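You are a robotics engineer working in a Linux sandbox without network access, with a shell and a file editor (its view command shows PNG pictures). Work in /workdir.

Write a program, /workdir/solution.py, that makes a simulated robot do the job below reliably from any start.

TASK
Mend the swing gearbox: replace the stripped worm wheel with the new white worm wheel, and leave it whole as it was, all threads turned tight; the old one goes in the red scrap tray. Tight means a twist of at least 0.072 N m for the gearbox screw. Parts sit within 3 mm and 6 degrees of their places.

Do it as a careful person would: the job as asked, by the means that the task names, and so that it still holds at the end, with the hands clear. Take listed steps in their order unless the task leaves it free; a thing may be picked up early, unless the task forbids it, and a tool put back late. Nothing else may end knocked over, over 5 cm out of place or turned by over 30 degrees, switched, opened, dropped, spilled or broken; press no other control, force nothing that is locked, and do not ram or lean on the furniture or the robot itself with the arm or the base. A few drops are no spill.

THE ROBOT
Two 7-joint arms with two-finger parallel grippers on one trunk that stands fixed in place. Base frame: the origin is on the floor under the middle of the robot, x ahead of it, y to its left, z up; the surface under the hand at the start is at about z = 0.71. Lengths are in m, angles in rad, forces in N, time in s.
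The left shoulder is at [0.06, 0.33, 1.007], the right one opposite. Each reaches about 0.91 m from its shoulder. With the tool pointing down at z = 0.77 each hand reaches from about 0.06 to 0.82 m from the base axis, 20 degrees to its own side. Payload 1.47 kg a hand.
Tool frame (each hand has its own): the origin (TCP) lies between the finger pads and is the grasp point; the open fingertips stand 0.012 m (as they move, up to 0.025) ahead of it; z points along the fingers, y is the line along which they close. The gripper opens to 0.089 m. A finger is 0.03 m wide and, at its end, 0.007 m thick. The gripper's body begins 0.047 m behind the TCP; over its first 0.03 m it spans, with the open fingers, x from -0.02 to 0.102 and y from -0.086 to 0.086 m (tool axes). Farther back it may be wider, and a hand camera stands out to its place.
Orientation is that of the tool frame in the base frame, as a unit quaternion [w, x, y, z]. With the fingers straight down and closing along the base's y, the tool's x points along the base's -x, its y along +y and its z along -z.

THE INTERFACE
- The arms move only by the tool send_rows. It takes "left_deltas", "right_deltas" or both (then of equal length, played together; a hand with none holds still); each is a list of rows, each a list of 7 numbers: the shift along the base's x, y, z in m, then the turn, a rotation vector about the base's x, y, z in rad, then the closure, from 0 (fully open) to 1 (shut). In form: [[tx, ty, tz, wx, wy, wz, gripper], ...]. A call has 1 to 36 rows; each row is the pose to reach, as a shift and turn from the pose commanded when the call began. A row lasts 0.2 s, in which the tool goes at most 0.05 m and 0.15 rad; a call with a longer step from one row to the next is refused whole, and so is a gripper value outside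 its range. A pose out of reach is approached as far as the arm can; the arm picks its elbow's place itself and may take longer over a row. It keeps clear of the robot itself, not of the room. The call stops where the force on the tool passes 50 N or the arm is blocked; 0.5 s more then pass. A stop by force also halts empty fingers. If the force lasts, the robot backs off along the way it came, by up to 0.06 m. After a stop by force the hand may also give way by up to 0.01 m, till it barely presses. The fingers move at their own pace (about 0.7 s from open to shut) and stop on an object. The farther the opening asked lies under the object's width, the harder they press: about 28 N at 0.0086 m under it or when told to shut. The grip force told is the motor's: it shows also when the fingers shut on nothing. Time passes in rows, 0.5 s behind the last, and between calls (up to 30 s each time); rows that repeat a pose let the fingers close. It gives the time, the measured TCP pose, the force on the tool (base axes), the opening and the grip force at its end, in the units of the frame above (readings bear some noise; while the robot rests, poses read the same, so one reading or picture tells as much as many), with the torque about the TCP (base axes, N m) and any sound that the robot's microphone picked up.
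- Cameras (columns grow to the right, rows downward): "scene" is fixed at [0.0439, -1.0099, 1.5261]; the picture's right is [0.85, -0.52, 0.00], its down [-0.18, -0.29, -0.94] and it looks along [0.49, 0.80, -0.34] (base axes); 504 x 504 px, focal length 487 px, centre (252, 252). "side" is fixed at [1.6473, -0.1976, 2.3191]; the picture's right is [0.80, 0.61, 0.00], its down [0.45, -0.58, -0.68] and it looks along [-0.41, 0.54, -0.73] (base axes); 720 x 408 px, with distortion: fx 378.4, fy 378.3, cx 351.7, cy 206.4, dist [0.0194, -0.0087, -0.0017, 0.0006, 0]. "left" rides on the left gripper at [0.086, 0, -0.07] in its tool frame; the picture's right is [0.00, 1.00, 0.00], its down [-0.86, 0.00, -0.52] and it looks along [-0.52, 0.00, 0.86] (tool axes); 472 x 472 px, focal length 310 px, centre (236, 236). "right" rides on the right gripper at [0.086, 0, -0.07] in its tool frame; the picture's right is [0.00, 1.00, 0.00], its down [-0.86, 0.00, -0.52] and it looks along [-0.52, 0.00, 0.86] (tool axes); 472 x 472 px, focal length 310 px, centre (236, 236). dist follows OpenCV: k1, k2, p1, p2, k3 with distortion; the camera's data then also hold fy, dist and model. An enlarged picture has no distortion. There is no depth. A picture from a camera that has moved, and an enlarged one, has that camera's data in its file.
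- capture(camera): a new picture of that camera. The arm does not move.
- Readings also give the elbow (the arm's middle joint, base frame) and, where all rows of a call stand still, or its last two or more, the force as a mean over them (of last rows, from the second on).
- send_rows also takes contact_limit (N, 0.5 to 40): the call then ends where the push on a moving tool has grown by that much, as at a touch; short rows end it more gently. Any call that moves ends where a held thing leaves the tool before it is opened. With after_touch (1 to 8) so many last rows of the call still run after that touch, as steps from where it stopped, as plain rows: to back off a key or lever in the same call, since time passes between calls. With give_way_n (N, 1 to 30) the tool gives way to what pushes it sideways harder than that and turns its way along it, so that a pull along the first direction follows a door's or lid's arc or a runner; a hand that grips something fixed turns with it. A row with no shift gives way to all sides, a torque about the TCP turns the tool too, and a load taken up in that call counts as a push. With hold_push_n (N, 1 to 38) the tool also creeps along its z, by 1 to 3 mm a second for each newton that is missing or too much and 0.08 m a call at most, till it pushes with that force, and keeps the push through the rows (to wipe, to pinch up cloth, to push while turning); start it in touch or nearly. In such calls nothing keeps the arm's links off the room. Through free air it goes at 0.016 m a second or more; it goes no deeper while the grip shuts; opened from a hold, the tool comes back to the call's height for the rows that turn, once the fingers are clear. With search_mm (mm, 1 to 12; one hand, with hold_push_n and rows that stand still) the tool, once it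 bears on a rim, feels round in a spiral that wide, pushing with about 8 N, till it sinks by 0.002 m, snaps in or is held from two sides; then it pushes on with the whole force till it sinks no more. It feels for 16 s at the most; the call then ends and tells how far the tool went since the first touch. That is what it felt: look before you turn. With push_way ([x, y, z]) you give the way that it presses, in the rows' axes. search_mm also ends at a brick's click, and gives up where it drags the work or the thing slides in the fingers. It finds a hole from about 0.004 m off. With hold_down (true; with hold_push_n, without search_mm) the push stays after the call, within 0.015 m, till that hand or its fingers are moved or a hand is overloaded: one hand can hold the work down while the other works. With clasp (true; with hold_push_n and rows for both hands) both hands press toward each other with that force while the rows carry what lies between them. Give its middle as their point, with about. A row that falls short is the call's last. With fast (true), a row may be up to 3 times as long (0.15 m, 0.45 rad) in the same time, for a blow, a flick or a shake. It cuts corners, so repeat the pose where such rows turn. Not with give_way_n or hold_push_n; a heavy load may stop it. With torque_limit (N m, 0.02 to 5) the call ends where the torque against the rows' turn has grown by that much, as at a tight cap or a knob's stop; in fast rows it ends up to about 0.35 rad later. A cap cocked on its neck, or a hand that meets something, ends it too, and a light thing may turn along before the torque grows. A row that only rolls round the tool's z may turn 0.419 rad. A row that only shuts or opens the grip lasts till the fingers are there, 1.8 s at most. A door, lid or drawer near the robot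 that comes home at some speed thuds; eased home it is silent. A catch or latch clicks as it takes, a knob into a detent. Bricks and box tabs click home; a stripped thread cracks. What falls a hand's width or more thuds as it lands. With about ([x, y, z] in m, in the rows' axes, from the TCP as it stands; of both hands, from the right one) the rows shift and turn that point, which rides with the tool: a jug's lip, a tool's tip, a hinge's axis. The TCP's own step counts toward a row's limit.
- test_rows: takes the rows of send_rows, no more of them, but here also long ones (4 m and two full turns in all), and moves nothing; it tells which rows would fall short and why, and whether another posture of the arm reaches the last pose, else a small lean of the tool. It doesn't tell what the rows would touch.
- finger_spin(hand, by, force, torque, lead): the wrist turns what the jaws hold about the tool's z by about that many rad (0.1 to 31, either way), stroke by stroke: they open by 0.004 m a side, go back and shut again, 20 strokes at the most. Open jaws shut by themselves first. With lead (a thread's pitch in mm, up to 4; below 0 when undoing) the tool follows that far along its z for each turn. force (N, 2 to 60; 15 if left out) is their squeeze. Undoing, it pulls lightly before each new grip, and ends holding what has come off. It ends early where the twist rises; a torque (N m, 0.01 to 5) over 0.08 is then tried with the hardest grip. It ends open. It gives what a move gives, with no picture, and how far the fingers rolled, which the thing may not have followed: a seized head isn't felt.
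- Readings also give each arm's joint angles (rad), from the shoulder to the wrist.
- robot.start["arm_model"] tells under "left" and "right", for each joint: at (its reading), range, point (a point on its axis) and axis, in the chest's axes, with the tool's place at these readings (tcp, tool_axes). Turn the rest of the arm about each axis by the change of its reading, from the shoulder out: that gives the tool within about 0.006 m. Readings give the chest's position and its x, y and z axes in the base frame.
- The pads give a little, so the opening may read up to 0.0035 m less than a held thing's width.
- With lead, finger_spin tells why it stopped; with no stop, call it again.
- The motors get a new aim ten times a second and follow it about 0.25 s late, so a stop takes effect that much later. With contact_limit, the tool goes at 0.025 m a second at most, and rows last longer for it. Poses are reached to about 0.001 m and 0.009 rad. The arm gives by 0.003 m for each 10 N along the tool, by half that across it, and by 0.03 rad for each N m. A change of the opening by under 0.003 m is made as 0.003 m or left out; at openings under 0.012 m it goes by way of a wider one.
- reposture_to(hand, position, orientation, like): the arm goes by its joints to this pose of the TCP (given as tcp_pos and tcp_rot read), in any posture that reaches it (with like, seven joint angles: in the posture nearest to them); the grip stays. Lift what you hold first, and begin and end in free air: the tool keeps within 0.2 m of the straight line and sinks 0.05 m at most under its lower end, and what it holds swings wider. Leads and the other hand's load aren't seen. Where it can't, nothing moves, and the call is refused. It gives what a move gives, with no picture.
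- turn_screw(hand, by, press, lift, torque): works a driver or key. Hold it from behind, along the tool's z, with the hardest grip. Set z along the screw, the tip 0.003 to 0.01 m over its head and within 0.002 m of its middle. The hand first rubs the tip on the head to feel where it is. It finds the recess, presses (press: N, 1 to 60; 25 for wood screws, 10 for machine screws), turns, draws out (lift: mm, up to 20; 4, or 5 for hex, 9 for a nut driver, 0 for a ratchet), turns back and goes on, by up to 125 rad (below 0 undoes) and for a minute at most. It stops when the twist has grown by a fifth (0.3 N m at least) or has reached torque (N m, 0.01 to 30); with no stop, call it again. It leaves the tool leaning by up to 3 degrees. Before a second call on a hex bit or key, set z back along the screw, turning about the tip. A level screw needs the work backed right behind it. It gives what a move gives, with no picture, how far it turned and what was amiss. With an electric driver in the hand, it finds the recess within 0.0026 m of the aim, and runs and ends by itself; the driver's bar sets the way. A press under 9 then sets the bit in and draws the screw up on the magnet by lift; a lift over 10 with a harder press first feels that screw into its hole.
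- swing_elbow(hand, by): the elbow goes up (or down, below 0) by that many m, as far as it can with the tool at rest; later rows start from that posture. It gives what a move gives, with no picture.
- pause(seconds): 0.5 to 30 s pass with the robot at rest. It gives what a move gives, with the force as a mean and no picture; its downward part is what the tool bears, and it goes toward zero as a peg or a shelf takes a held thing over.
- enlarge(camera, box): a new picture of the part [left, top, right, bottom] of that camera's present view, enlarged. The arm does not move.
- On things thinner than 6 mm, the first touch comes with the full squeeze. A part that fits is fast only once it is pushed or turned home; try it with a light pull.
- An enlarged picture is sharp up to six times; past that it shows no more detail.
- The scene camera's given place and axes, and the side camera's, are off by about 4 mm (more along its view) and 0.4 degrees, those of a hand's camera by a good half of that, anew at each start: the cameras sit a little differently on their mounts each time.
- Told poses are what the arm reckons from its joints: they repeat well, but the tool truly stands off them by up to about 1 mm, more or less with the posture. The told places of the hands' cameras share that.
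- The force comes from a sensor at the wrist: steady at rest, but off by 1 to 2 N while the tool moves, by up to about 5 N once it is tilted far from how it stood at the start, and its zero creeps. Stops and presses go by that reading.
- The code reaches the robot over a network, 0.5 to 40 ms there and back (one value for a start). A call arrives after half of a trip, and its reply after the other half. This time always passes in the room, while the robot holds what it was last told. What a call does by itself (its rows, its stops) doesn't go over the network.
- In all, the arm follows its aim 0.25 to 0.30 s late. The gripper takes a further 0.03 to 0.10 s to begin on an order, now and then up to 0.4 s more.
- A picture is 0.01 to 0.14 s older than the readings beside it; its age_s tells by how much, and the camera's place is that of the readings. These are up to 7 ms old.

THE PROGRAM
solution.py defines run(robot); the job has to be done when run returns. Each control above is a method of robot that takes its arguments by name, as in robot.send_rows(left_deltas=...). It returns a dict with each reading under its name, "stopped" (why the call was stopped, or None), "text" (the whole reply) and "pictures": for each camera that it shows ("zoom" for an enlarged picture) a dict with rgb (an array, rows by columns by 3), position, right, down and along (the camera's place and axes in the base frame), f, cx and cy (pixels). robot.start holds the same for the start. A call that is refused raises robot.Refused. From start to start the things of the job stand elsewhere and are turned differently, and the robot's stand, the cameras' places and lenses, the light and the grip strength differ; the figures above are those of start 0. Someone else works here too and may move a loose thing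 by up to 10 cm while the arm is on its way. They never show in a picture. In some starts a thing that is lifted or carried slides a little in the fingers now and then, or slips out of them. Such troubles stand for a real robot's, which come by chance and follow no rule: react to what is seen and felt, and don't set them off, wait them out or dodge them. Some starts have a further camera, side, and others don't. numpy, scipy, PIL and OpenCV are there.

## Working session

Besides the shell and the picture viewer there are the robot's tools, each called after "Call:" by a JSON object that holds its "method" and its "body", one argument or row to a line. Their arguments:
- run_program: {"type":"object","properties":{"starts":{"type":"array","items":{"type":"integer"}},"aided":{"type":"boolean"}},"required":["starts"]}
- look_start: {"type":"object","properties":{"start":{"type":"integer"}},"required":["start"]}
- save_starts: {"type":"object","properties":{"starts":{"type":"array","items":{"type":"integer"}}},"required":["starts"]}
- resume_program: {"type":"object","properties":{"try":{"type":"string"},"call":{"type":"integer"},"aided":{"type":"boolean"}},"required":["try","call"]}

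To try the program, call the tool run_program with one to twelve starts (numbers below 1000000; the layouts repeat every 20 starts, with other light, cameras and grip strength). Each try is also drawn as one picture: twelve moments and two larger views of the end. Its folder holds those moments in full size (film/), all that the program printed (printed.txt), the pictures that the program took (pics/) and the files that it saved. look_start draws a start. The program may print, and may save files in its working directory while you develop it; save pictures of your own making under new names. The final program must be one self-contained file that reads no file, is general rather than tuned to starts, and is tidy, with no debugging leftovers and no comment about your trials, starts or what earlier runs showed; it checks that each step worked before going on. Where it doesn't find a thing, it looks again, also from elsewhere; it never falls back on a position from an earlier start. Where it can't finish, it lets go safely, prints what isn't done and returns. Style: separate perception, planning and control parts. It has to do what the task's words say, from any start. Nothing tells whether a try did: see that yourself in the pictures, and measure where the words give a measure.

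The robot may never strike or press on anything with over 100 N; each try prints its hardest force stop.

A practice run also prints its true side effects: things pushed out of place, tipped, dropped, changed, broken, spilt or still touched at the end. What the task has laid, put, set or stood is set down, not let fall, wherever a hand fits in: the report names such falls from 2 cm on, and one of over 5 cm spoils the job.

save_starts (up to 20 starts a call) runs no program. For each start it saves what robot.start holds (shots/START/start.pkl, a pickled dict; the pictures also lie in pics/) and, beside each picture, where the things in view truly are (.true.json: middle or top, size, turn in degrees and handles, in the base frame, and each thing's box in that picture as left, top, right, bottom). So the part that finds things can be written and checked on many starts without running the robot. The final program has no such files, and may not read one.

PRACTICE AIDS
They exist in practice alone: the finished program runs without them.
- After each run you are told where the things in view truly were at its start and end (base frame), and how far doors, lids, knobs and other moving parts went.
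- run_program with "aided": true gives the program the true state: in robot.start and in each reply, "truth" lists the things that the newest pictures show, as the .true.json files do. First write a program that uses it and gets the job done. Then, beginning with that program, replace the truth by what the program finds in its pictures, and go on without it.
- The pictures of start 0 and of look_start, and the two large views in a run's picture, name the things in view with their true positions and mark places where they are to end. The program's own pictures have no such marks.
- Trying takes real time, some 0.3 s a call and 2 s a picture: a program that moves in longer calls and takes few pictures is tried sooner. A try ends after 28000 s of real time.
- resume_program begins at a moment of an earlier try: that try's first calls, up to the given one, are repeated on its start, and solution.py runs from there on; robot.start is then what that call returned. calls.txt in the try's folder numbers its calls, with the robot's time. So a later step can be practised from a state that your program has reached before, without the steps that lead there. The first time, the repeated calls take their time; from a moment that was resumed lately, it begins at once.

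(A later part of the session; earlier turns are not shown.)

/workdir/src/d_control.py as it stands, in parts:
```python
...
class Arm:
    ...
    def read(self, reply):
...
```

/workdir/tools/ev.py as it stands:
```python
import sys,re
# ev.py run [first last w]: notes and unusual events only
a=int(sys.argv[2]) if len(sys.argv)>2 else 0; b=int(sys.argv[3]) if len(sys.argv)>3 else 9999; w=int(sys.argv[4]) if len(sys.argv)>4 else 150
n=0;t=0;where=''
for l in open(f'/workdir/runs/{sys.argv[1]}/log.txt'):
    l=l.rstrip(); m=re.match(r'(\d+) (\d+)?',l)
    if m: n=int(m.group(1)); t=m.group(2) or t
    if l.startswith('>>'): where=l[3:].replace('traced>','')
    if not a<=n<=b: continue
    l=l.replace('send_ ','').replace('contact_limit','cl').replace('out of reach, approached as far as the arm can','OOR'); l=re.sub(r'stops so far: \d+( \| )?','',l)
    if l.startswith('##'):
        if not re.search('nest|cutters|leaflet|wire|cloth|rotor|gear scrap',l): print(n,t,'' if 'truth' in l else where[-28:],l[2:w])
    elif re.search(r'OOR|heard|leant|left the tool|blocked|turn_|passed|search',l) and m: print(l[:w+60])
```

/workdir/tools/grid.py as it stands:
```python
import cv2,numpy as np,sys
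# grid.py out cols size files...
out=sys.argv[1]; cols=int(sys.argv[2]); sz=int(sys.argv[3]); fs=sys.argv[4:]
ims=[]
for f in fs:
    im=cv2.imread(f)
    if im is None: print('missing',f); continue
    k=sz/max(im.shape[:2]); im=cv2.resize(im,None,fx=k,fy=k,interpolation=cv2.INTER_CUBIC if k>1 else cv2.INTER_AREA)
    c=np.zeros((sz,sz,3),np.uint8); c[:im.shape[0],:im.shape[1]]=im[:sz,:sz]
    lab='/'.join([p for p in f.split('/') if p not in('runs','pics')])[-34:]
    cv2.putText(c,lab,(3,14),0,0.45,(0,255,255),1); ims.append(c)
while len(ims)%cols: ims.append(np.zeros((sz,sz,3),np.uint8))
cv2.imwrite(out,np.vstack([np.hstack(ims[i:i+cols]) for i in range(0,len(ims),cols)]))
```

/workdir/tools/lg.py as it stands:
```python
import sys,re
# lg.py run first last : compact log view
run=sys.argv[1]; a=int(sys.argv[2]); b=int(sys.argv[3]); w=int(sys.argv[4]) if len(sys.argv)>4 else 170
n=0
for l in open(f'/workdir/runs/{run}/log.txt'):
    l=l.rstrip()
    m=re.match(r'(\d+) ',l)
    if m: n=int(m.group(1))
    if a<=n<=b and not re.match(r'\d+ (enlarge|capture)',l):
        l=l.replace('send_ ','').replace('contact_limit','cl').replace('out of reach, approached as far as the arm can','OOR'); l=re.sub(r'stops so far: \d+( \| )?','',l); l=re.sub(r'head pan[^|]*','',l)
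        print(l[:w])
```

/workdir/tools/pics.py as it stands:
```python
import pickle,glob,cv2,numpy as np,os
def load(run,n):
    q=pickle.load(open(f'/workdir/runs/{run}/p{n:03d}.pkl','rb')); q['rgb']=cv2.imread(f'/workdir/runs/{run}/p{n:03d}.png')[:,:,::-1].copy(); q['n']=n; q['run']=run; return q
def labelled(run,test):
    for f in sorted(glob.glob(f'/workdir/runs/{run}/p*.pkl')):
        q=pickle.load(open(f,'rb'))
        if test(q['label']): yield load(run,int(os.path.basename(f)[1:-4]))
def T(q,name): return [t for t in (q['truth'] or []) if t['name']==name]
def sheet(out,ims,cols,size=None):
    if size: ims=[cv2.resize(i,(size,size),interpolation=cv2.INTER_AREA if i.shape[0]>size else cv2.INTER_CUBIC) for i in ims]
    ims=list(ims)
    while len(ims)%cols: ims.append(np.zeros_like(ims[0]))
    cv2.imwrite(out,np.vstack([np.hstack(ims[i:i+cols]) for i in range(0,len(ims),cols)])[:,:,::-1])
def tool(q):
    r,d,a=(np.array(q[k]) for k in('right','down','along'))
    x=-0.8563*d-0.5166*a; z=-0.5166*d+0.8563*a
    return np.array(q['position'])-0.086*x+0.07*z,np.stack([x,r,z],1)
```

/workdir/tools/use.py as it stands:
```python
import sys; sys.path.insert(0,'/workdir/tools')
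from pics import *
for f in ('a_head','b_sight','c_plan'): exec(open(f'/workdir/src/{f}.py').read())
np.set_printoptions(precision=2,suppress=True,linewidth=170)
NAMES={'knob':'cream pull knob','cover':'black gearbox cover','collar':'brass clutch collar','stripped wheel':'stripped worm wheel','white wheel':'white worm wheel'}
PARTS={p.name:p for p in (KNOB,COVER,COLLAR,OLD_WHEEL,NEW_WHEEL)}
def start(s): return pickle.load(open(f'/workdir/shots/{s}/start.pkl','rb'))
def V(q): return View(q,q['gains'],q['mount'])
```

```bash
cd /workdir && python tools/ev.py 033_start158 255 285; python tools/ev.py 033_start158 0 260 | grep -i "collar\|parking"; echo; python tools/lg.py 033_start159 262 313 | grep -v "^>>" | head -40; python tools/ev.py 033_start159 0 700 | grep stripped | tail -3
```

```text
256 564   truth stripped worm wheel [0.517, 0.214, 0.732] -110.0 0
256 564 rap>set_down[stripped wheel]  find_part [(([0.5121, 0.2145, 0.75 ]), 1.2249947786331177)]
258 566 _tray>search[stripped wheel]  find_tray [0.512 0.2126]
261 572 scrap>rest[stripped wheel]  STEP 10 after call 261
263 578 up>locate>hover[white wheel]  find_part [(([0.3886, 0.2401, 0.746 ]), 1.6304850578308105)]
269 588   truth white worm wheel [0.313, -0.074, 0.887] -164.0 1
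269 588 t_gearbox>sight[white wheel]  find_pattern [ 0.3483 -0.0403] 0.7721 sc [2.16 2.07 1.96] off [0.1 0. 0.1]
271 589   truth white worm wheel [0.348, -0.041, 0.859] -164.0 1
271 589 t_on>check_hold[white wheel]  find_part [(([ 0.3476, -0.0403, 0.8768]), 1.0760064125061035)]
274 602 feel_down>touch[white wheel]  feel_down (np.True_, (0.0))
276 604 nt>release>rise[white wheel]  STEP 11 after call 276
278 607   truth white worm wheel [0.349, -0.04, 0.772] -164.0 0
278 607 pick_up>locate>hover[collar]  find_part [(([0.3828, 0.1655, 0.72 ]), 0.7879194021224976)]
280 610 e>search_part>search[collar]  find_part [(([0.3833, 0.1663, 0.72 ]), 1.8084640502929688), (([0.5406, 0.2184, 0.72 ]), 1.103480577468872), (([0.5229, 0.2122, 0.72 ]), 0.501278162
281 610 art>search>recognise[collar]  find_part [(([0.3833, 0.1661, 0.72 ]), 1.5200328826904297)]
282 610 art>search>recognise[collar]  find_part [(([0.5402, 0.218 , 0.72 ]), 0.7298809289932251)]
284 613 pick_up>locate>hover[collar]  find_part [(([0.3824, 0.166 , 0.72 ]), 1.1930811405181885)]
44 55 >inspect>sight_gearbox>sight  parking_spot [ 0.3588 -0.1743]
44 55 >inspect>sight_gearbox>sight  parking_spot [0.2838 0.1137]
44 55 >inspect>sight_gearbox>sight  parking_spot [0.3828 0.1647]
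44 55 >inspect>sight_gearbox>sight  parking_spot [ 0.3498 -0.2493]
44 55 >inspect>sight_gearbox>sight  parking_spot [0.3888 0.2397]
86 131   truth brass clutch collar [0.349, -0.039, 0.795] -136.0 0
213 494 >sight_gearbox>sight[collar]  find_pattern [ 0.348 -0.0401] 0.7685 sc [2.14 2.01 2.03] off [0.1 0.1 0.1]
224 512   truth brass clutch collar [0.383, 0.166, 0.715] -135.0 0
224 512 remove>park>set_down[collar]  find_part [(([0.3833, 0.1653, 0.72 ]), 1.0135153532028198)]
224 512 remove>park>set_down[collar]  STEP 8 after call 224

262 596 r 0.4598 -0.0514 0.7994 h1.421 F 0.6 0.7 0.5 Tz 0.0 o 0.0307 J 0.5 -0.1 -0.77 n=3
263 598 r 0.4594 -0.0515 0.9097 h1.421 F 0.9 0.6 0.6 Tz 0.01 o 0.0307 J 0.5 -0.0 -0.8 n=3
## STEP 11 after call 263
264 600 r 0.3807 -0.1762 0.7997 h1.429 F 0.7 0.7 0.4 Tz -0.01 o 0.0347 J 0.4 0.0 -0.99 n=8
## truth white worm wheel [0.46, -0.052, 0.772] -55.0 0
## find_part [(([ 0.381, -0.176, 0.72 ]), 1.567847728729248)]
266 601 r 0.3815 -0.1764 0.7561 h1.428 F 0.8 0.4 0.8 Tz 0.0 o 0.0347 J 0.4 -0.0 -0.97 n=2
267 603 r 0.3814 -0.1764 0.736 h1.429 F 0.7 0.2 0.2 Tz 0.0 o 0.0347 J 0.4 -0.0 -0.96 n=8 cl=4
268 605 r 0.3813 -0.1764 0.7361 h1.429 F 0.7 0.3 0.3 Tz 0.0 o 0.0189 J 0.4 -0.0 -0.96 n=3
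269 606 r 0.3806 -0.1763 0.7601 h1.429 F 0.7 0.5 -0.1 Tz -0.02 o 0.0184 J 0.4 -0.0 -0.97 n=3
270 608 r 0.453 -0.0986 0.9145 h1.429 F 0.8 0.2 0.3 Tz 0.01 o 0.0184 J 0.4 -0.0 -0.9 n=8
## find_pattern [ 0.4594 -0.0508] 1.4260 sc [2.16 2.17 2.09] off [0.1 0.1 0.1]
272 609 r 0.4593 -0.0504 0.8665 h1.426 F 0.8 0.6 0.3 Tz 0.0 o 0.0184 J 0.5 -0.0 -0.78 n=2
## truth brass clutch collar [0.459, -0.051, 0.844] -110.0 0
## find_part [(([ 0.4592, -0.0483, 0.8508]), 1.0282728672027588)]
274 610 r 0.4592 -0.0504 0.8526 h1.428 F 0.4 0.4 0.3 Tz 0.0 o 0.0184 J 0.5 -0.1 -0.78 n=2
275 616 r 0.4593 -0.0503 0.8176 h1.426 F 0.4 0.8 1.1 Tz -0.01 o 0.0184 J 0.5 -0.1 -0.76 n=28 cl=4 stopped in row 28 (right hand): touch
276 617 r 0.4605 -0.0504 0.8194 h1.426 F -0.1 0.2 0.4 Tz -0.01 o 0.0184 J 0.5 -0.1 -0.76 n=3
277 619 r 0.4602 -0.0504 0.8177 h1.426 F 0.5 0.4 0.5 Tz 0.01 o 0.0184 J 0.5 -0.1 -0.76 n=5 cl=4 stopped in row 4 (right hand): touch
278 620 r 0.4602 -0.0504 0.8185 h1.426 F 0.7 0.3 0.1 Tz 0.0 o 0.0184 J 0.5 -0.1 -0.76 n=3
279 621 r 0.4601 -0.0503 0.8175 h1.426 F 0.5 0.5 0.5 Tz -0.01 o 0.0184 J 0.5 -0.1 -0.76 n=5 cl=4 stopped in row 4 (right hand): touch
280 622 r 0.4596 -0.0502 0.8187 h1.426 F 1.0 -0.1 0.0 Tz 0.01 o 0.0184 J 0.5 -0.1 -0.76 n=3
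281 624 r 0.4598 -0.0499 0.8176 h1.426 F 0.7 0.4 0.4 Tz 0.01 o 0.0184 J 0.5 -0.1 -0.76 n=5 cl=4 stopped in row 5 (right hand): touch
282 625 r 0.4595 -0.0503 0.8196 h1.424 F 3.6 1.1 -0.6 Tz -0.02 o 0.0184 J 0.5 -0.1 -0.76 n=3
283 626 r 0.4593 -0.0508 0.8176 h1.426 F 2.0 0.6 0.9 Tz 0.0 o 0.0184 J 0.5 -0.1 -0.76 n=5 cl=4 stopped in row 4 (right hand): touch
284 628 r 0.4595 -0.0506 0.8189 h1.426 F 3.8 2.8 -0.9 Tz 0.0 o 0.0184 J 0.5 -0.1 -0.76 n=3
285 629 r 0.4596 -0.0505 0.8176 h1.426 F 1.7 0.8 1.2 Tz 0.0 o 0.0184 J 0.5 -0.1 -0.76 n=5 cl=4 stopped in row 4 (right hand): touch
286 630 r 0.4598 -0.0512 0.8189 h1.426 F 1.6 3.0 -0.3 Tz 0.0 o 0.0184 J 0.5 -0.1 -0.77 n=3
287 631 r 0.4597 -0.0511 0.8177 h1.426 F 1.0 1.6 0.6 Tz 0.0 o 0.0184 J 0.5 -0.1 -0.77 n=5 cl=4 stopped in row 4 (right hand): touch
288 632 r 0.4602 -0.0509 0.8183 h1.426 F -2.1 0.5 0.0 Tz 0.0 o 0.0184 J 0.5 -0.1 -0.77 n=3
289 634 r 0.4602 -0.0505 0.8177 h1.426 F -0.5 0.8 0.7 Tz -0.01 o 0.0184 J 0.5 -0.1 -0.76 n=5 cl=4 stopped in row 4 (right hand): touch
290 635 r 0.4603 -0.0505 0.8179 h1.426 F -2.1 0.4 -0.2 Tz -0.01 o 0.0184 J 0.5 -0.1 -0.77 n=3
291 636 r 0.4602 -0.0505 0.8177 h1.426 F -0.5 0.7 0.3 Tz 0.0 o 0.0184 J 0.5 -0.1 -0.76 n=5 cl=4 stopped in row 3 (right hand): touch
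292 637 r 0.4602 -0.0501 0.8185 h1.426 F -0.4 -1.2 0.1 Tz 0.0 o 0.0184 J 0.5 -0.1 -0.76 n=3
293 639 r 0.4601 -0.0501 0.8178 h1.426 F 0.2 -0.5 0.7 Tz -0.01 o 0.0184 J 0.5 -0.1 -0.76 n=5 cl=4 stopped in row 4 (right hand): touch
294 640 r 0.4603 -0.0501 0.8192 h1.424 F -0.1 -2.2 1.1 Tz -0.01 o 0.0184 J 0.5 -0.1 -0.76 n=3
295 641 r 0.4602 -0.0501 0.8176 h1.424 F 0.3 -2.2 0.8 Tz 0.0 o 0.0184 J 0.5 -0.1 -0.76 n=5 cl=4 stopped in row 4 (right hand): touch
296 642 r 0.4593 -0.0501 0.819 h1.424 F 1.7 -1.9 -0.7 Tz 0.0 o 0.0184 J 0.5 -0.1 -0.76 n=3
297 644 r 0.4594 -0.0501 0.8176 h1.424 F 0.8 -2.4 0.3 Tz 0.0 o 0.0184 J 0.5 -0.1 -0.76 n=5 cl=4 stopped in row 4 (right hand): touch
298 645 r 0.4595 -0.0501 0.8186 h1.424 F 2.8 -1.3 -0.9 Tz -0.01 o 0.0184 J 0.5 -0.1 -0.76 n=3
243 558 rap>set_down[stripped wheel]  find_part [(([0.5178, 0.2063, 0.75 ]), 1.4628156423568726)]
245 560 _tray>search[stripped wheel]  find_tray [0.5174 0.2061]
248 566 scrap>rest[stripped wheel]  STEP 10 after call 248
```

```bash
cd /workdir && for s in 151 152 153 154 155 156 157 159 148; do echo $s; grep -B2 " turn_ " runs/033_start$s/log.txt | grep -v "^>>\|^--\|^##" | sed 's/by=60 press=10 lift=4 torque=0.12//; s/send_ //; s/ o 0.0335//' | cut -c1-190 | awk '{ if ($3=="turn_") print "   ",$0; else printf "%s %s %s %s J%s %s %s ->",$4,$5,$6,$7,$15,$16,$17 }'; done
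```

```text
151
0.3948 -0.097 0.9643 h2.006 J0.0337 J 0.1 ->    457 1052 turn_ r 0.3944 -0.0953 0.9549 h-0.540 F 0.7 -0.2 -1.1 Tz 0.0 o 0.0337 J -0.2 0.2 0.99  turned: 0.89 | stopped: the twist has grown
0.3535 -0.1381 0.9646 h1.991 J0.0337 J 0.2 ->    475 1097 turn_ r 0.3538 -0.1372 0.9553 h-0.959 F 1.2 0.1 -1.4 Tz 0.0 o 0.0337 J -0.3 0.4 1.17  turned: 2.478 | stopped: the twist has grown
0.3957 -0.1817 0.9648 h1.817 J0.0337 J 0.1 ->    493 1142 turn_ r 0.3943 -0.1816 0.9549 h-0.443 F 0.5 -0.5 -0.8 Tz 0.0 o 0.0337 J -0.2 0.3 0.65  turned: 1.676 | stopped: the twist has grown
152
0.5768 -0.0735 0.9653 h1.860 J0.0337 J 0.4 ->    460 1062 turn_ r 0.5769 -0.0743 0.956 h-1.277 F -1.4 -1.5 1.4 Tz -0.03 o 0.0337 J 0.7 0.1 1.66  turned: 1.396 | stopped: the twist has grown
0.5729 -0.1324 0.9668 h1.768 J0.0337 J 0.3 ->    478 1108 turn_ r 0.5722 -0.132 0.9559 h-1.208 F 0.0 -0.5 0.8 Tz 0.0 o 0.0337 J 0.6 0.1 1.54  turned: 1.396 | stopped: the twist has grown
0.634 -0.1359 0.965 h1.722 J0.0337 J 0.3 ->    495 1157 turn_ r 0.6348 -0.1387 0.956 h-1.274 F -0.2 -0.7 1.3 Tz 0.0 o 0.0337 J 0.6 0.2 1.49  turned: 0.052 | stopped: the twist has grown
153
0.4207 0.0186 0.9659 h2.172 J0.6 -0.0 -1.39 ->    455 1040 turn_ r 0.4103 0.0205 0.9567 h0.558 F 0.2 0.0 1.0 Tz 0.0 J 0.7 -0.1 0.28  turned: 0.855 | stopped: the bit has left its recess
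0.4224 0.0165 0.9654 h2.172 J0.6 -0.0 -1.4 ->    468 1069 turn_ r 0.4135 0.0142 0.9545 h0.749 F 0.5 -0.1 0.3 Tz -0.01 J 0.6 -0.1 0.08  turned: 0.908 | stopped: the bit has left its recess
0.4222 0.0149 0.9654 h2.165 J0.6 -0.0 -1.39 ->    482 1095 turn_ r 0.414 0.0126 0.9547 h1.018 F 0.1 0.0 0.1 Tz -0.01 J 0.6 -0.1 -0.19  turned: 0.628 | stopped: the bit has left its recess
0.4212 0.0178 0.9664 h2.172 J0.6 -0.0 -1.4 ->    548 1236 turn_ r 0.4192 0.0194 0.956 h0.387 F -0.3 -0.2 0.4 Tz 0.0 J 0.7 -0.0 0.4  turned: 0.07 | stopped: the twist has grown
0.4358 -0.0401 0.9664 h2.062 J0.6 0.0 -1.41 ->    566 1280 turn_ r 0.4352 -0.0415 0.9561 h-0.988 F -0.2 -0.1 1.0 Tz 0.01 J 0.6 0.0 1.63  turned: 1.868 | stopped: the twist has grown
0.4951 -0.0236 0.9656 h2.015 J0.5 -0.0 -1.39 ->    586 1329 turn_ r 0.4949 -0.0257 0.9561 h-1.022 F -0.1 0.1 1.0 Tz 0.0 J 0.7 0.0 1.6  turned: 1.868 | stopped: the twist has grown
154
0.4326 -0.1176 0.9652 h1.926 J0.0336 J 0.4 ->    454 1046 turn_ r 0.4307 -0.117 0.956 h-1.307 F 0.1 0.2 -0.2 Tz -0.01 o 0.0336 J 0.2 0.1 1.77  turned: 1.92 | stopped: the twist has grown
0.4292 -0.1775 0.9658 h1.792 J0.0336 J 0.4 ->    472 1094 turn_ r 0.428 -0.1744 0.956 h-1.274 F 0.1 0.2 -0.3 Tz -0.01 o 0.0336 J 0.1 0.1 1.6  turned: 1.606 | stopped: the twist has grown
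0.4902 -0.179 0.9657 h1.738 J0.0336 J 0.3 ->    490 1142 turn_ r 0.4906 -0.1779 0.9561 h-1.371 F -0.2 -0.6 0.1 Tz -0.01 o 0.0336 J 0.3 0.0 1.7  turned: 1.85 | stopped: the twist has grown
155
0.5018 -0.021 0.9656 h2.010 J0.0336 J 0.5 ->    451 1056 turn_ r 0.5011 -0.02 0.9556 h-1.255 F 0.2 0.3 0.5 Tz 0.02 o 0.0336 J 0.7 0.0 1.84  turned: 1.85 | stopped: the twist has grown
0.4997 -0.0806 0.966 h1.913 J0.0336 J 0.5 ->    469 1104 turn_ r 0.5002 -0.0811 0.9558 h-1.338 F 0.0 0.2 1.1 Tz 0.02 o 0.0336 J 0.6 0.0 1.84  turned: 1.92 | stopped: the twist has grown
0.5628 -0.0818 0.9661 h1.857 J0.0336 J 0.4 ->    487 1150 turn_ r 0.5617 -0.0828 0.9557 h-1.391 F 0.0 -0.1 1.3 Tz 0.01 o 0.0336 J 0.7 0.1 1.78  turned: 1.972 | stopped: the twist has grown
156
0.5394 -0.0272 0.967 h1.962 J0.0336 J 0.5 ->    491 1109 turn_ r 0.5399 -0.0268 0.956 h-0.977 F -1.0 -0.5 0.9 Tz 0.01 o 0.0336 J 0.7 0.1 1.5  turned: 1.396 | stopped: the twist has grown
0.5456 -0.0862 0.966 h1.862 J0.0336 J 0.4 ->    509 1153 turn_ r 0.5465 -0.0866 0.9561 h-0.993 F -0.7 -0.3 1.0 Tz 0.0 o 0.0336 J 0.6 0.0 1.43  turned: 1.169 | stopped: the twist has grown
0.6087 -0.081 0.9661 h1.825 J0.0336 J 0.3 ->    526 1197 turn_ r 0.607 -0.0813 0.9561 h-1.119 F -1.0 -0.1 0.9 Tz 0.01 o 0.0336 J 0.7 0.1 1.46  turned: 1.169 | stopped: the twist has grown
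157
0.3703 -0.0167 0.9657 h2.183 J0.0332 J 0.4 ->    478 1078 turn_ r 0.3712 -0.0136 0.9554 h-1.172 F -0.6 0.2 0.5 Tz 0.04 o 0.0332 J 0.2 0.0 1.93  turned: 2.234 | stopped: the bit has left its recess
0.3729 -0.0199 0.9652 h2.186 J0.0332 J 0.4 ->    491 1108 turn_ r 0.3665 -0.0204 0.9551 h1.036 F -0.7 0.0 0.3 Tz 0.04 o 0.0332 J 0.3 0.1 -0.28  turned: 0.89 | stopped: the bit has left its recess
0.3732 -0.0199 0.965 h2.187 J0.0332 J 0.4 ->    504 1138 turn_ r 0.3655 -0.0156 0.9548 h0.016 F -0.5 -0.2 -0.6 Tz 0.04 o 0.0332 J 0.3 0.0 0.75  turned: 0.855 | stopped: the bit has left its recess
0.3716 -0.0179 0.9661 h2.187 J0.0336 J 0.3 ->    570 1286 turn_ r 0.3705 -0.0187 0.9559 h-0.887 F -0.9 0.1 1.2 Tz 0.03 o 0.0336 J 0.2 0.1 1.61  turned: 1.344 | stopped: the twist has grown
0.3904 -0.0751 0.9658 h2.058 J0.0336 J 0.3 ->    589 1336 turn_ r 0.3907 -0.0749 0.956 h-0.992 F -0.9 0.0 0.7 Tz 0.02 o 0.0336 J 0.1 0.1 1.55  turned: 1.693 | stopped: the twist has grown
0.4494 -0.056 0.9661 h2.014 J0.0336 J 0.3 ->    608 1382 turn_ r 0.4481 -0.0563 0.956 h-0.960 F -0.7 -0.1 1.3 Tz 0.03 o 0.0336 J 0.3 -0.0 1.58  turned: 1.606 | stopped: the twist has grown
159
0.432 -0.0181 0.9665 h2.099 J0.0336 J 0.5 ->    508 1130 turn_ r 0.4318 -0.0168 0.9562 h-0.022 F 1.1 1.4 0.4 Tz 0.01 o 0.0336 J 0.5 -0.0 0.74  turned: 1.658 | stopped: the twist has grown
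0.4229 -0.0763 0.965 h2.007 J0.0336 J 0.5 ->    529 1178 turn_ r 0.4213 -0.0769 0.9564 h0.124 F 0.2 1.1 1.0 Tz 0.01 o 0.0336 J 0.4 0.0 0.48  turned: 0.07 | stopped: the twist has grown
0.4849 -0.0855 0.9666 h1.919 J0.0336 J 0.4 ->    547 1220 turn_ r 0.4814 -0.0832 0.9563 h0.016 F -0.2 0.8 1.2 Tz -0.01 o 0.0336 J 0.5 -0.0 0.54  turned: 0.07 | stopped: the twist has grown
148
0.4547 -0.0836 0.966 h1.958 J0.0331 J 0.4 ->    444 1004 turn_ r 0.4537 -0.0847 0.9562 h-0.505 F -0.5 -0.4 0.6 Tz 0.01 o 0.0331 J 0.4 -0.0 1.06  turned: 1.972 | stopped: the twist has grown
0.4988 -0.1231 0.9662 h1.839 J0.0331 J 0.4 ->    464 1048 turn_ r 0.4997 -0.1259 0.9563 h-0.362 F -0.8 0.1 1.3 Tz 0.0 o 0.0331 J 0.4 0.0 0.79  turned: 1.658 | stopped: the twist has grown
0.5404 -0.0782 0.9656 h1.882 J0.0331 J 0.5 ->    482 1091 turn_ r 0.5401 -0.0785 0.9564 h-0.378 F -0.3 -0.2 1.4 Tz 0.01 o 0.0331 J 0.6 0.0 0.84  turned: 1.92 | stopped: the twist has grown
```

```bash
cd /workdir && cat > tmp/t7.py <<'E'
exec(open('/workdir/tools/use.py').read())
for run,xy in (('033_start153',(0.42,0.019)),('033_start157',(0.371,-0.017)),('033_start155',(0.502,-0.02))):
    print(run)
    for q in labelled(run,lambda l:'tighten' in l and ('aim_at' in l)):
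        s=[t for t in T(q,'gearbox screw') if np.linalg.norm(np.array(t['centre'][:2])-xy)<0.01]
        d=T(q,'blue screwdriver')[0]
        print(q['n'],q['label'][-14:],[(t['centre'],t['yaw']) for t in s],'drv',d['tilt'],d['yaw'],(np.array(d['centre'])-q['tcp'])@q['axes']*1000,(np.array(d['handles'][0])-q['tcp'])@q['axes']*1000,q['opening'])
E
python tmp/t7.py; grep -h measure_tip runs/033_start15[37]/log.txt | grep '##'; sed -n '/^455 /p;/^468 /p;/^548 /p' runs/033_start153/calls.txt | cut -c1-600
```

```text
033_start153
449 at>measure_tip [([0.42, 0.019, 0.773], -37.0)] drv 86 129.0 [ 4.68 -0.88 76.2 ] [ 0.56 -0.   20.2 ] 0.0335
453 tighten>aim_at [([0.42, 0.019, 0.773], -37.0)] drv 86 128.0 [ 5.15 -0.31 76.3 ] [ 1.03  0.56 20.3 ] 0.0335
462 at>measure_tip [([0.42, 0.019, 0.773], -90.0)] drv 86 130.0 [ 6.22 -0.18 76.81] [ 1.32 -0.02 19.8 ] 0.0335
466 tighten>aim_at [([0.42, 0.019, 0.773], -90.0)] drv 86 130.0 [ 6.02 -0.07 76.21] [ 1.13  0.09 20.2 ] 0.0335
475 at>measure_tip [([0.42, 0.019, 0.773], -91.0)] drv 85 129.0 [ 5.79 -0.07 76.49] [ 0.74  0.05 20.5 ] 0.0335
479 tighten>aim_at [([0.42, 0.019, 0.773], -91.0)] drv 85 124.0 [ 6.69 -0.32 76.12] [ 0.51  0.34 20.1 ] 0.0335
542 at>measure_tip [([0.42, 0.019, 0.773], -91.0)] drv 86 130.0 [ 4.71  0.17 76.19] [ 1.    0.16 20.2 ] 0.0335
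546 tighten>aim_at [([0.42, 0.019, 0.773], -91.0)] drv 86 130.0 [ 4.63 -0.26 76.69] [ 0.93 -0.26 19.7 ] 0.0335
560 at>measure_tip [([0.42, 0.019, 0.773], -160.0)] drv 87 127.0 [ 5.02 -0.   77.01] [ 1.52  0.29 20.  ] 0.0335
564 tighten>aim_at [([0.42, 0.019, 0.773], -160.0)] drv 87 127.0 [ 4.7  -0.06 76.91] [ 1.21  0.23 19.9 ] 0.0335
579 at>measure_tip [([0.42, 0.019, 0.773], -160.0)] drv 87 124.0 [ 4.73  0.07 76.79] [ 1.01  0.57 19.8 ] 0.0335
583 tighten>aim_at [([0.42, 0.019, 0.773], -160.0)] drv 87 122.0 [ 4.29  0.02 76.29] [ 1.06 -0.31 20.3 ] 0.0335
033_start157
471 at>measure_tip [] drv 87 124.0 [ 3.27  0.23 75.4 ] [-0.34  0.13 19.4 ] 0.0332
475 tighten>aim_at [([0.372, -0.017, 0.774], -110.0)] drv 87 124.0 [ 3.56 -0.18 75.8 ] [-0.05 -0.28 18.8 ] 0.0332
485 at>measure_tip [] drv 85 126.0 [ 4.34  0.33 75.4 ] [-0.71  0.38 19.4 ] 0.0332
489 tighten>aim_at [([0.372, -0.017, 0.773], 119.0)] drv 85 125.0 [ 4.15  0.08 76.  ] [-0.9   0.12 19.  ] 0.0332
498 at>measure_tip [] drv 85 127.0 [ 3.99 -0.15 75.12] [-0.81 -0.13 19.1 ] 0.0332
502 tighten>aim_at [([0.372, -0.017, 0.773], 66.0)] drv 85 127.0 [ 4.96  0.49 75.31] [-0.76 -0.   19.3 ] 0.0332
564 at>measure_tip [] drv 87 127.0 [ 5.21 -0.32 76.3 ] [ 1.08  0.49 20.3 ] 0.0336
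568 tighten>aim_at [([0.372, -0.017, 0.773], 6.0)] drv 87 127.0 [ 5.01  0.27 76.88] [ 1.2   0.27 19.9 ] 0.0336
583 at>measure_tip [] drv 87 121.0 [ 4.63 -0.83 76.7 ] [ 0.57  0.42 19.7 ] 0.0336
587 tighten>aim_at [] drv 87 121.0 [ 4.52  0.15 77.31] [ 0.99  0.62 20.3 ] 0.0336
601 at>measure_tip [] drv 87 120.0 [ 4.74 -0.18 76.3 ] [ 1.17  0.33 20.3 ] 0.0336
605 tighten>aim_at [] drv 87 120.0 [ 4.87  0.3  76.39] [ 1.67 -0.18 20.4 ] 0.0336
033_start155
445 at>measure_tip [([0.502, -0.021, 0.773], -36.0)] drv 87 118.0 [ 4.27 -0.69 76.09] [ 0.61 -0.08 20.1 ] 0.0336
449 tighten>aim_at [([0.502, -0.021, 0.773], -36.0)] drv 87 117.0 [ 5.04 -0.43 76.39] [ 0.47 -0.26 19.4 ] 0.0336
463 at>measure_tip [([0.502, -0.02, 0.773], -165.0)] drv 87 114.0 [ 4.31 -0.14 75.9 ] [ 0.8   0.72 19.9 ] 0.0336
467 tighten>aim_at [([0.502, -0.02, 0.773], -165.0)] drv 87 115.0 [ 4.52 -0.1  76.7 ] [ 0.96  0.68 19.7 ] 0.0336
481 at>measure_tip [([0.502, -0.02, 0.773], -165.0)] drv 87 114.0 [ 3.87 -0.61 76.3 ] [ 0.44  0.3  20.3 ] 0.0336
485 tighten>aim_at [([0.502, -0.02, 0.773], -165.0)] drv 87 113.0 [ 4.37  0.15 76.2 ] [ 0.27 -0.17 20.2 ] 0.0336
## measure_tip [ 0.0011 -0.0004 0.1794]
## measure_tip [ 0.0038 -0.0002 0.1794]
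## measure_tip [0.0049 0.0004 0.1793]
## measure_tip [ 0.0016 -0.0003 0.1796]
## measure_tip [ 0.0007 -0.0003 0.1794]
## measure_tip [-0.0003 -0.0002 0.1795]
## measure_tip [-0.0017 0.0011 0.1786]
## measure_tip [0.0026 0.0016 0.1783]
## measure_tip [0.0032 0.0009 0.1783]
## measure_tip [0.0003 0.0007 0.1795]
## measure_tip [0.0002 0.0005 0.1798]
## measure_tip [0.0002 0.0005 0.1797]
455 1039.8 s turn_screw
468 1068.6 s turn_screw
548 1236.1 s turn_screw
```

```bash
cd /workdir && python tools/ev.py 033_start158 283 300 170; python tools/grid.py tmp/g.png 4 400 runs/033_start158/p{224,278,284,286,280,281}.png $(ls runs/033_start158/p*.png | sed -n 1p) runs/033_start158/film.png; python tools/ev.py 033_start157 30 48 170;  python tools/ev.py 033_start156 280 296 170; python tools/lg.py 033_start157 38 41; python tools/lg.py 033_start156 289 291
```

```text
284 613 pick_up>locate>hover[collar]  find_part [(([0.3824, 0.166 , 0.72 ]), 1.1930811405181885)]
286 615 pick_up>locate>hover[collar]  find_part [(([0.3829, 0.1656, 0.72 ]), 0.6204666495323181)]
286 615 pick_up>locate>hover[collar]  crossing [0.3818 0.1654 0.7184]
288 618 e>search_part>search[collar]  find_part [(([0.3833, 0.1661, 0.72 ]), 1.799102783203125), (([0.5405, 0.2182, 0.72 ]), 1.0668342113494873), (([0.5228, 0.2119, 0.72 ]), 0.4807276129722595)]
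289 618 art>search>recognise[collar]  find_part [(([0.3833, 0.166 , 0.72 ]), 1.5229887962341309)]
290 618 art>search>recognise[collar]  find_part [(([0.5405, 0.218 , 0.72 ]), 0.7442921996116638)]
292 621 pick_up>locate>hover[collar]  find_part [(([0.3829, 0.1658, 0.72 ]), 1.0428017377853394)]
294 623 pick_up>locate>hover[collar]  find_part [(([0.3828, 0.1654, 0.72 ]), 0.6007585525512695)]
294 623 pick_up>locate>hover[collar]  crossing [0.3826 0.1655 0.7196]
296 626 e>search_part>search[collar]  find_part [(([0.3833, 0.166 , 0.72 ]), 1.7468583583831787), (([0.5407, 0.2181, 0.72 ]), 1.1194086074829102), (([0.523 , 0.2118, 0.72 ]), 0.5021777749061584)]
297 626 art>search>recognise[collar]  find_part [(([0.3835, 0.1658, 0.72 ]), 1.5216422080993652)]
298 626 art>search>recognise[collar]  find_part [(([0.5403, 0.2177, 0.72 ]), 0.7354404926300049)]
300 629 pick_up>locate>hover[collar]  find_part [(([0.3829, 0.1656, 0.72 ]), 0.7640584707260132)]
31 46 >inspect>sight_gearbox>sight  find_pattern [ 0.41  -0.0356] 1.8746 sc [1.16 1.16 1.2 ] off [0.1 0. 0.1]
31 46 >inspect>sight_gearbox>sight  parking_spot [ 0.5165 -0.1187]
31 46 >inspect>sight_gearbox>sight  parking_spot [ 0.3875 -0.1787]
31 46 >inspect>sight_gearbox>sight  parking_spot [ 0.5435 -0.0137]
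31 46 >inspect>sight_gearbox>sight  parking_spot [ 0.2975 -0.1127]
31 46 >inspect>sight_gearbox>sight  parking_spot [0.4445 0.1873]
31 46 >inspect>sight_gearbox>sight  STEP 1 after call 31
33 49 up>locate>hover[white wheel]  find_part [(([ 0.5949, -0.2809, 0.754 ]), 1.6797908544540405)]
35 50 up>locate>hover[white wheel]  find_part [(([ 0.5947, -0.2807, 0.754 ]), 1.6647837162017822)]
35 50 up>locate>hover[white wheel]  crossing [ 0.5947 -0.2808 0.7542]
37 52 up>locate>hover[white wheel]  find_part [(([ 0.5947, -0.2811, 0.7542]), 1.712707757949829)]
41 58 grasp>grip>stay[white wheel]  TROUBLE the fingers did not find the white wheel
42 58   truth white worm wheel [0.561, -0.229, 0.736] 106.0 0
42 58   truth screws [0.371, -0.016, 0.773] 0 [0.448, -0.055, 0.773] 0
281 628 mount>release>rise[collar]  STEP 12 after call 281
283 631 >pick_up>locate>hover[cover]  find_part [(([0.425 , 0.0095, 0.741 ]), 1.7360525131225586)]
285 633 p>inspect_cover>sight[cover]  find_pattern [0.4252 0.0094] 1.6749 sc [1.53 1.65 1.39] off [0.2 0.2 0.1]
287 634 >pick_up>locate>hover[cover]  find_part [(([0.4247, 0.0093, 0.741 ]), 1.7763056755065918)]
291 642 ck_up>grasp>grip>stay[cover]  TROUBLE the fingers did not find the cover
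292 642   truth black gearbox cover [0.403, 0.091, 0.725] -84.0 0
38 53 r 0.5951 -0.2812 0.7912 h2.547 F 0.3 0.1 0.2 Tz 0.0 o 0.0308 J -0.1 -0.1 -2.37 n=2
>> remove>fetch>pick_up>grasp>touch[white wheel]
39 55 r 0.5947 -0.2811 0.7634 h2.545 F 0.1 -0.1 0.1 Tz 0.01 o 0.0308 J -0.1 -0.1 -2.36 n=8 cl=4
>> remove>fetch>pick_up>grasp>grip>stay[white wheel]
40 57 r 0.5947 -0.2811 0.7634 h2.537 F -0.1 -0.1 0.3 Tz 0.01 o 0.0 J -0.1 -0.1 -2.35 n=3
41 58 r 0.5947 -0.2811 0.7634 h2.537 F 0.0 -0.1 0.2 Tz 0.01 o 0.0308 J -0.1 -0.1 -2.35 n=3
## TROUBLE the fingers did not find the white wheel
>>
289 638 r 0.4247 0.0092 0.7484 h1.678 F -0.2 -0.6 -0.1 Tz 0.0 o 0.0428 J 0.8 0.0 -0.96 n=8 cl=4
>> mount_cover>mount>fetch>pick_up>grasp>grip>stay[cover]
290 640 r 0.4249 0.009 0.7485 h1.678 F -0.3 -0.9 0.1 Tz 0.0 o 0.0 J 0.8 0.0 -0.96 n=3
291 642 r 0.4249 0.0091 0.7485 h1.678 F -0.4 -0.9 0.0 Tz 0.0 o 0.0428 J 0.8 0.0 -0.96 n=3
## TROUBLE the fingers did not find the cover
>>
```

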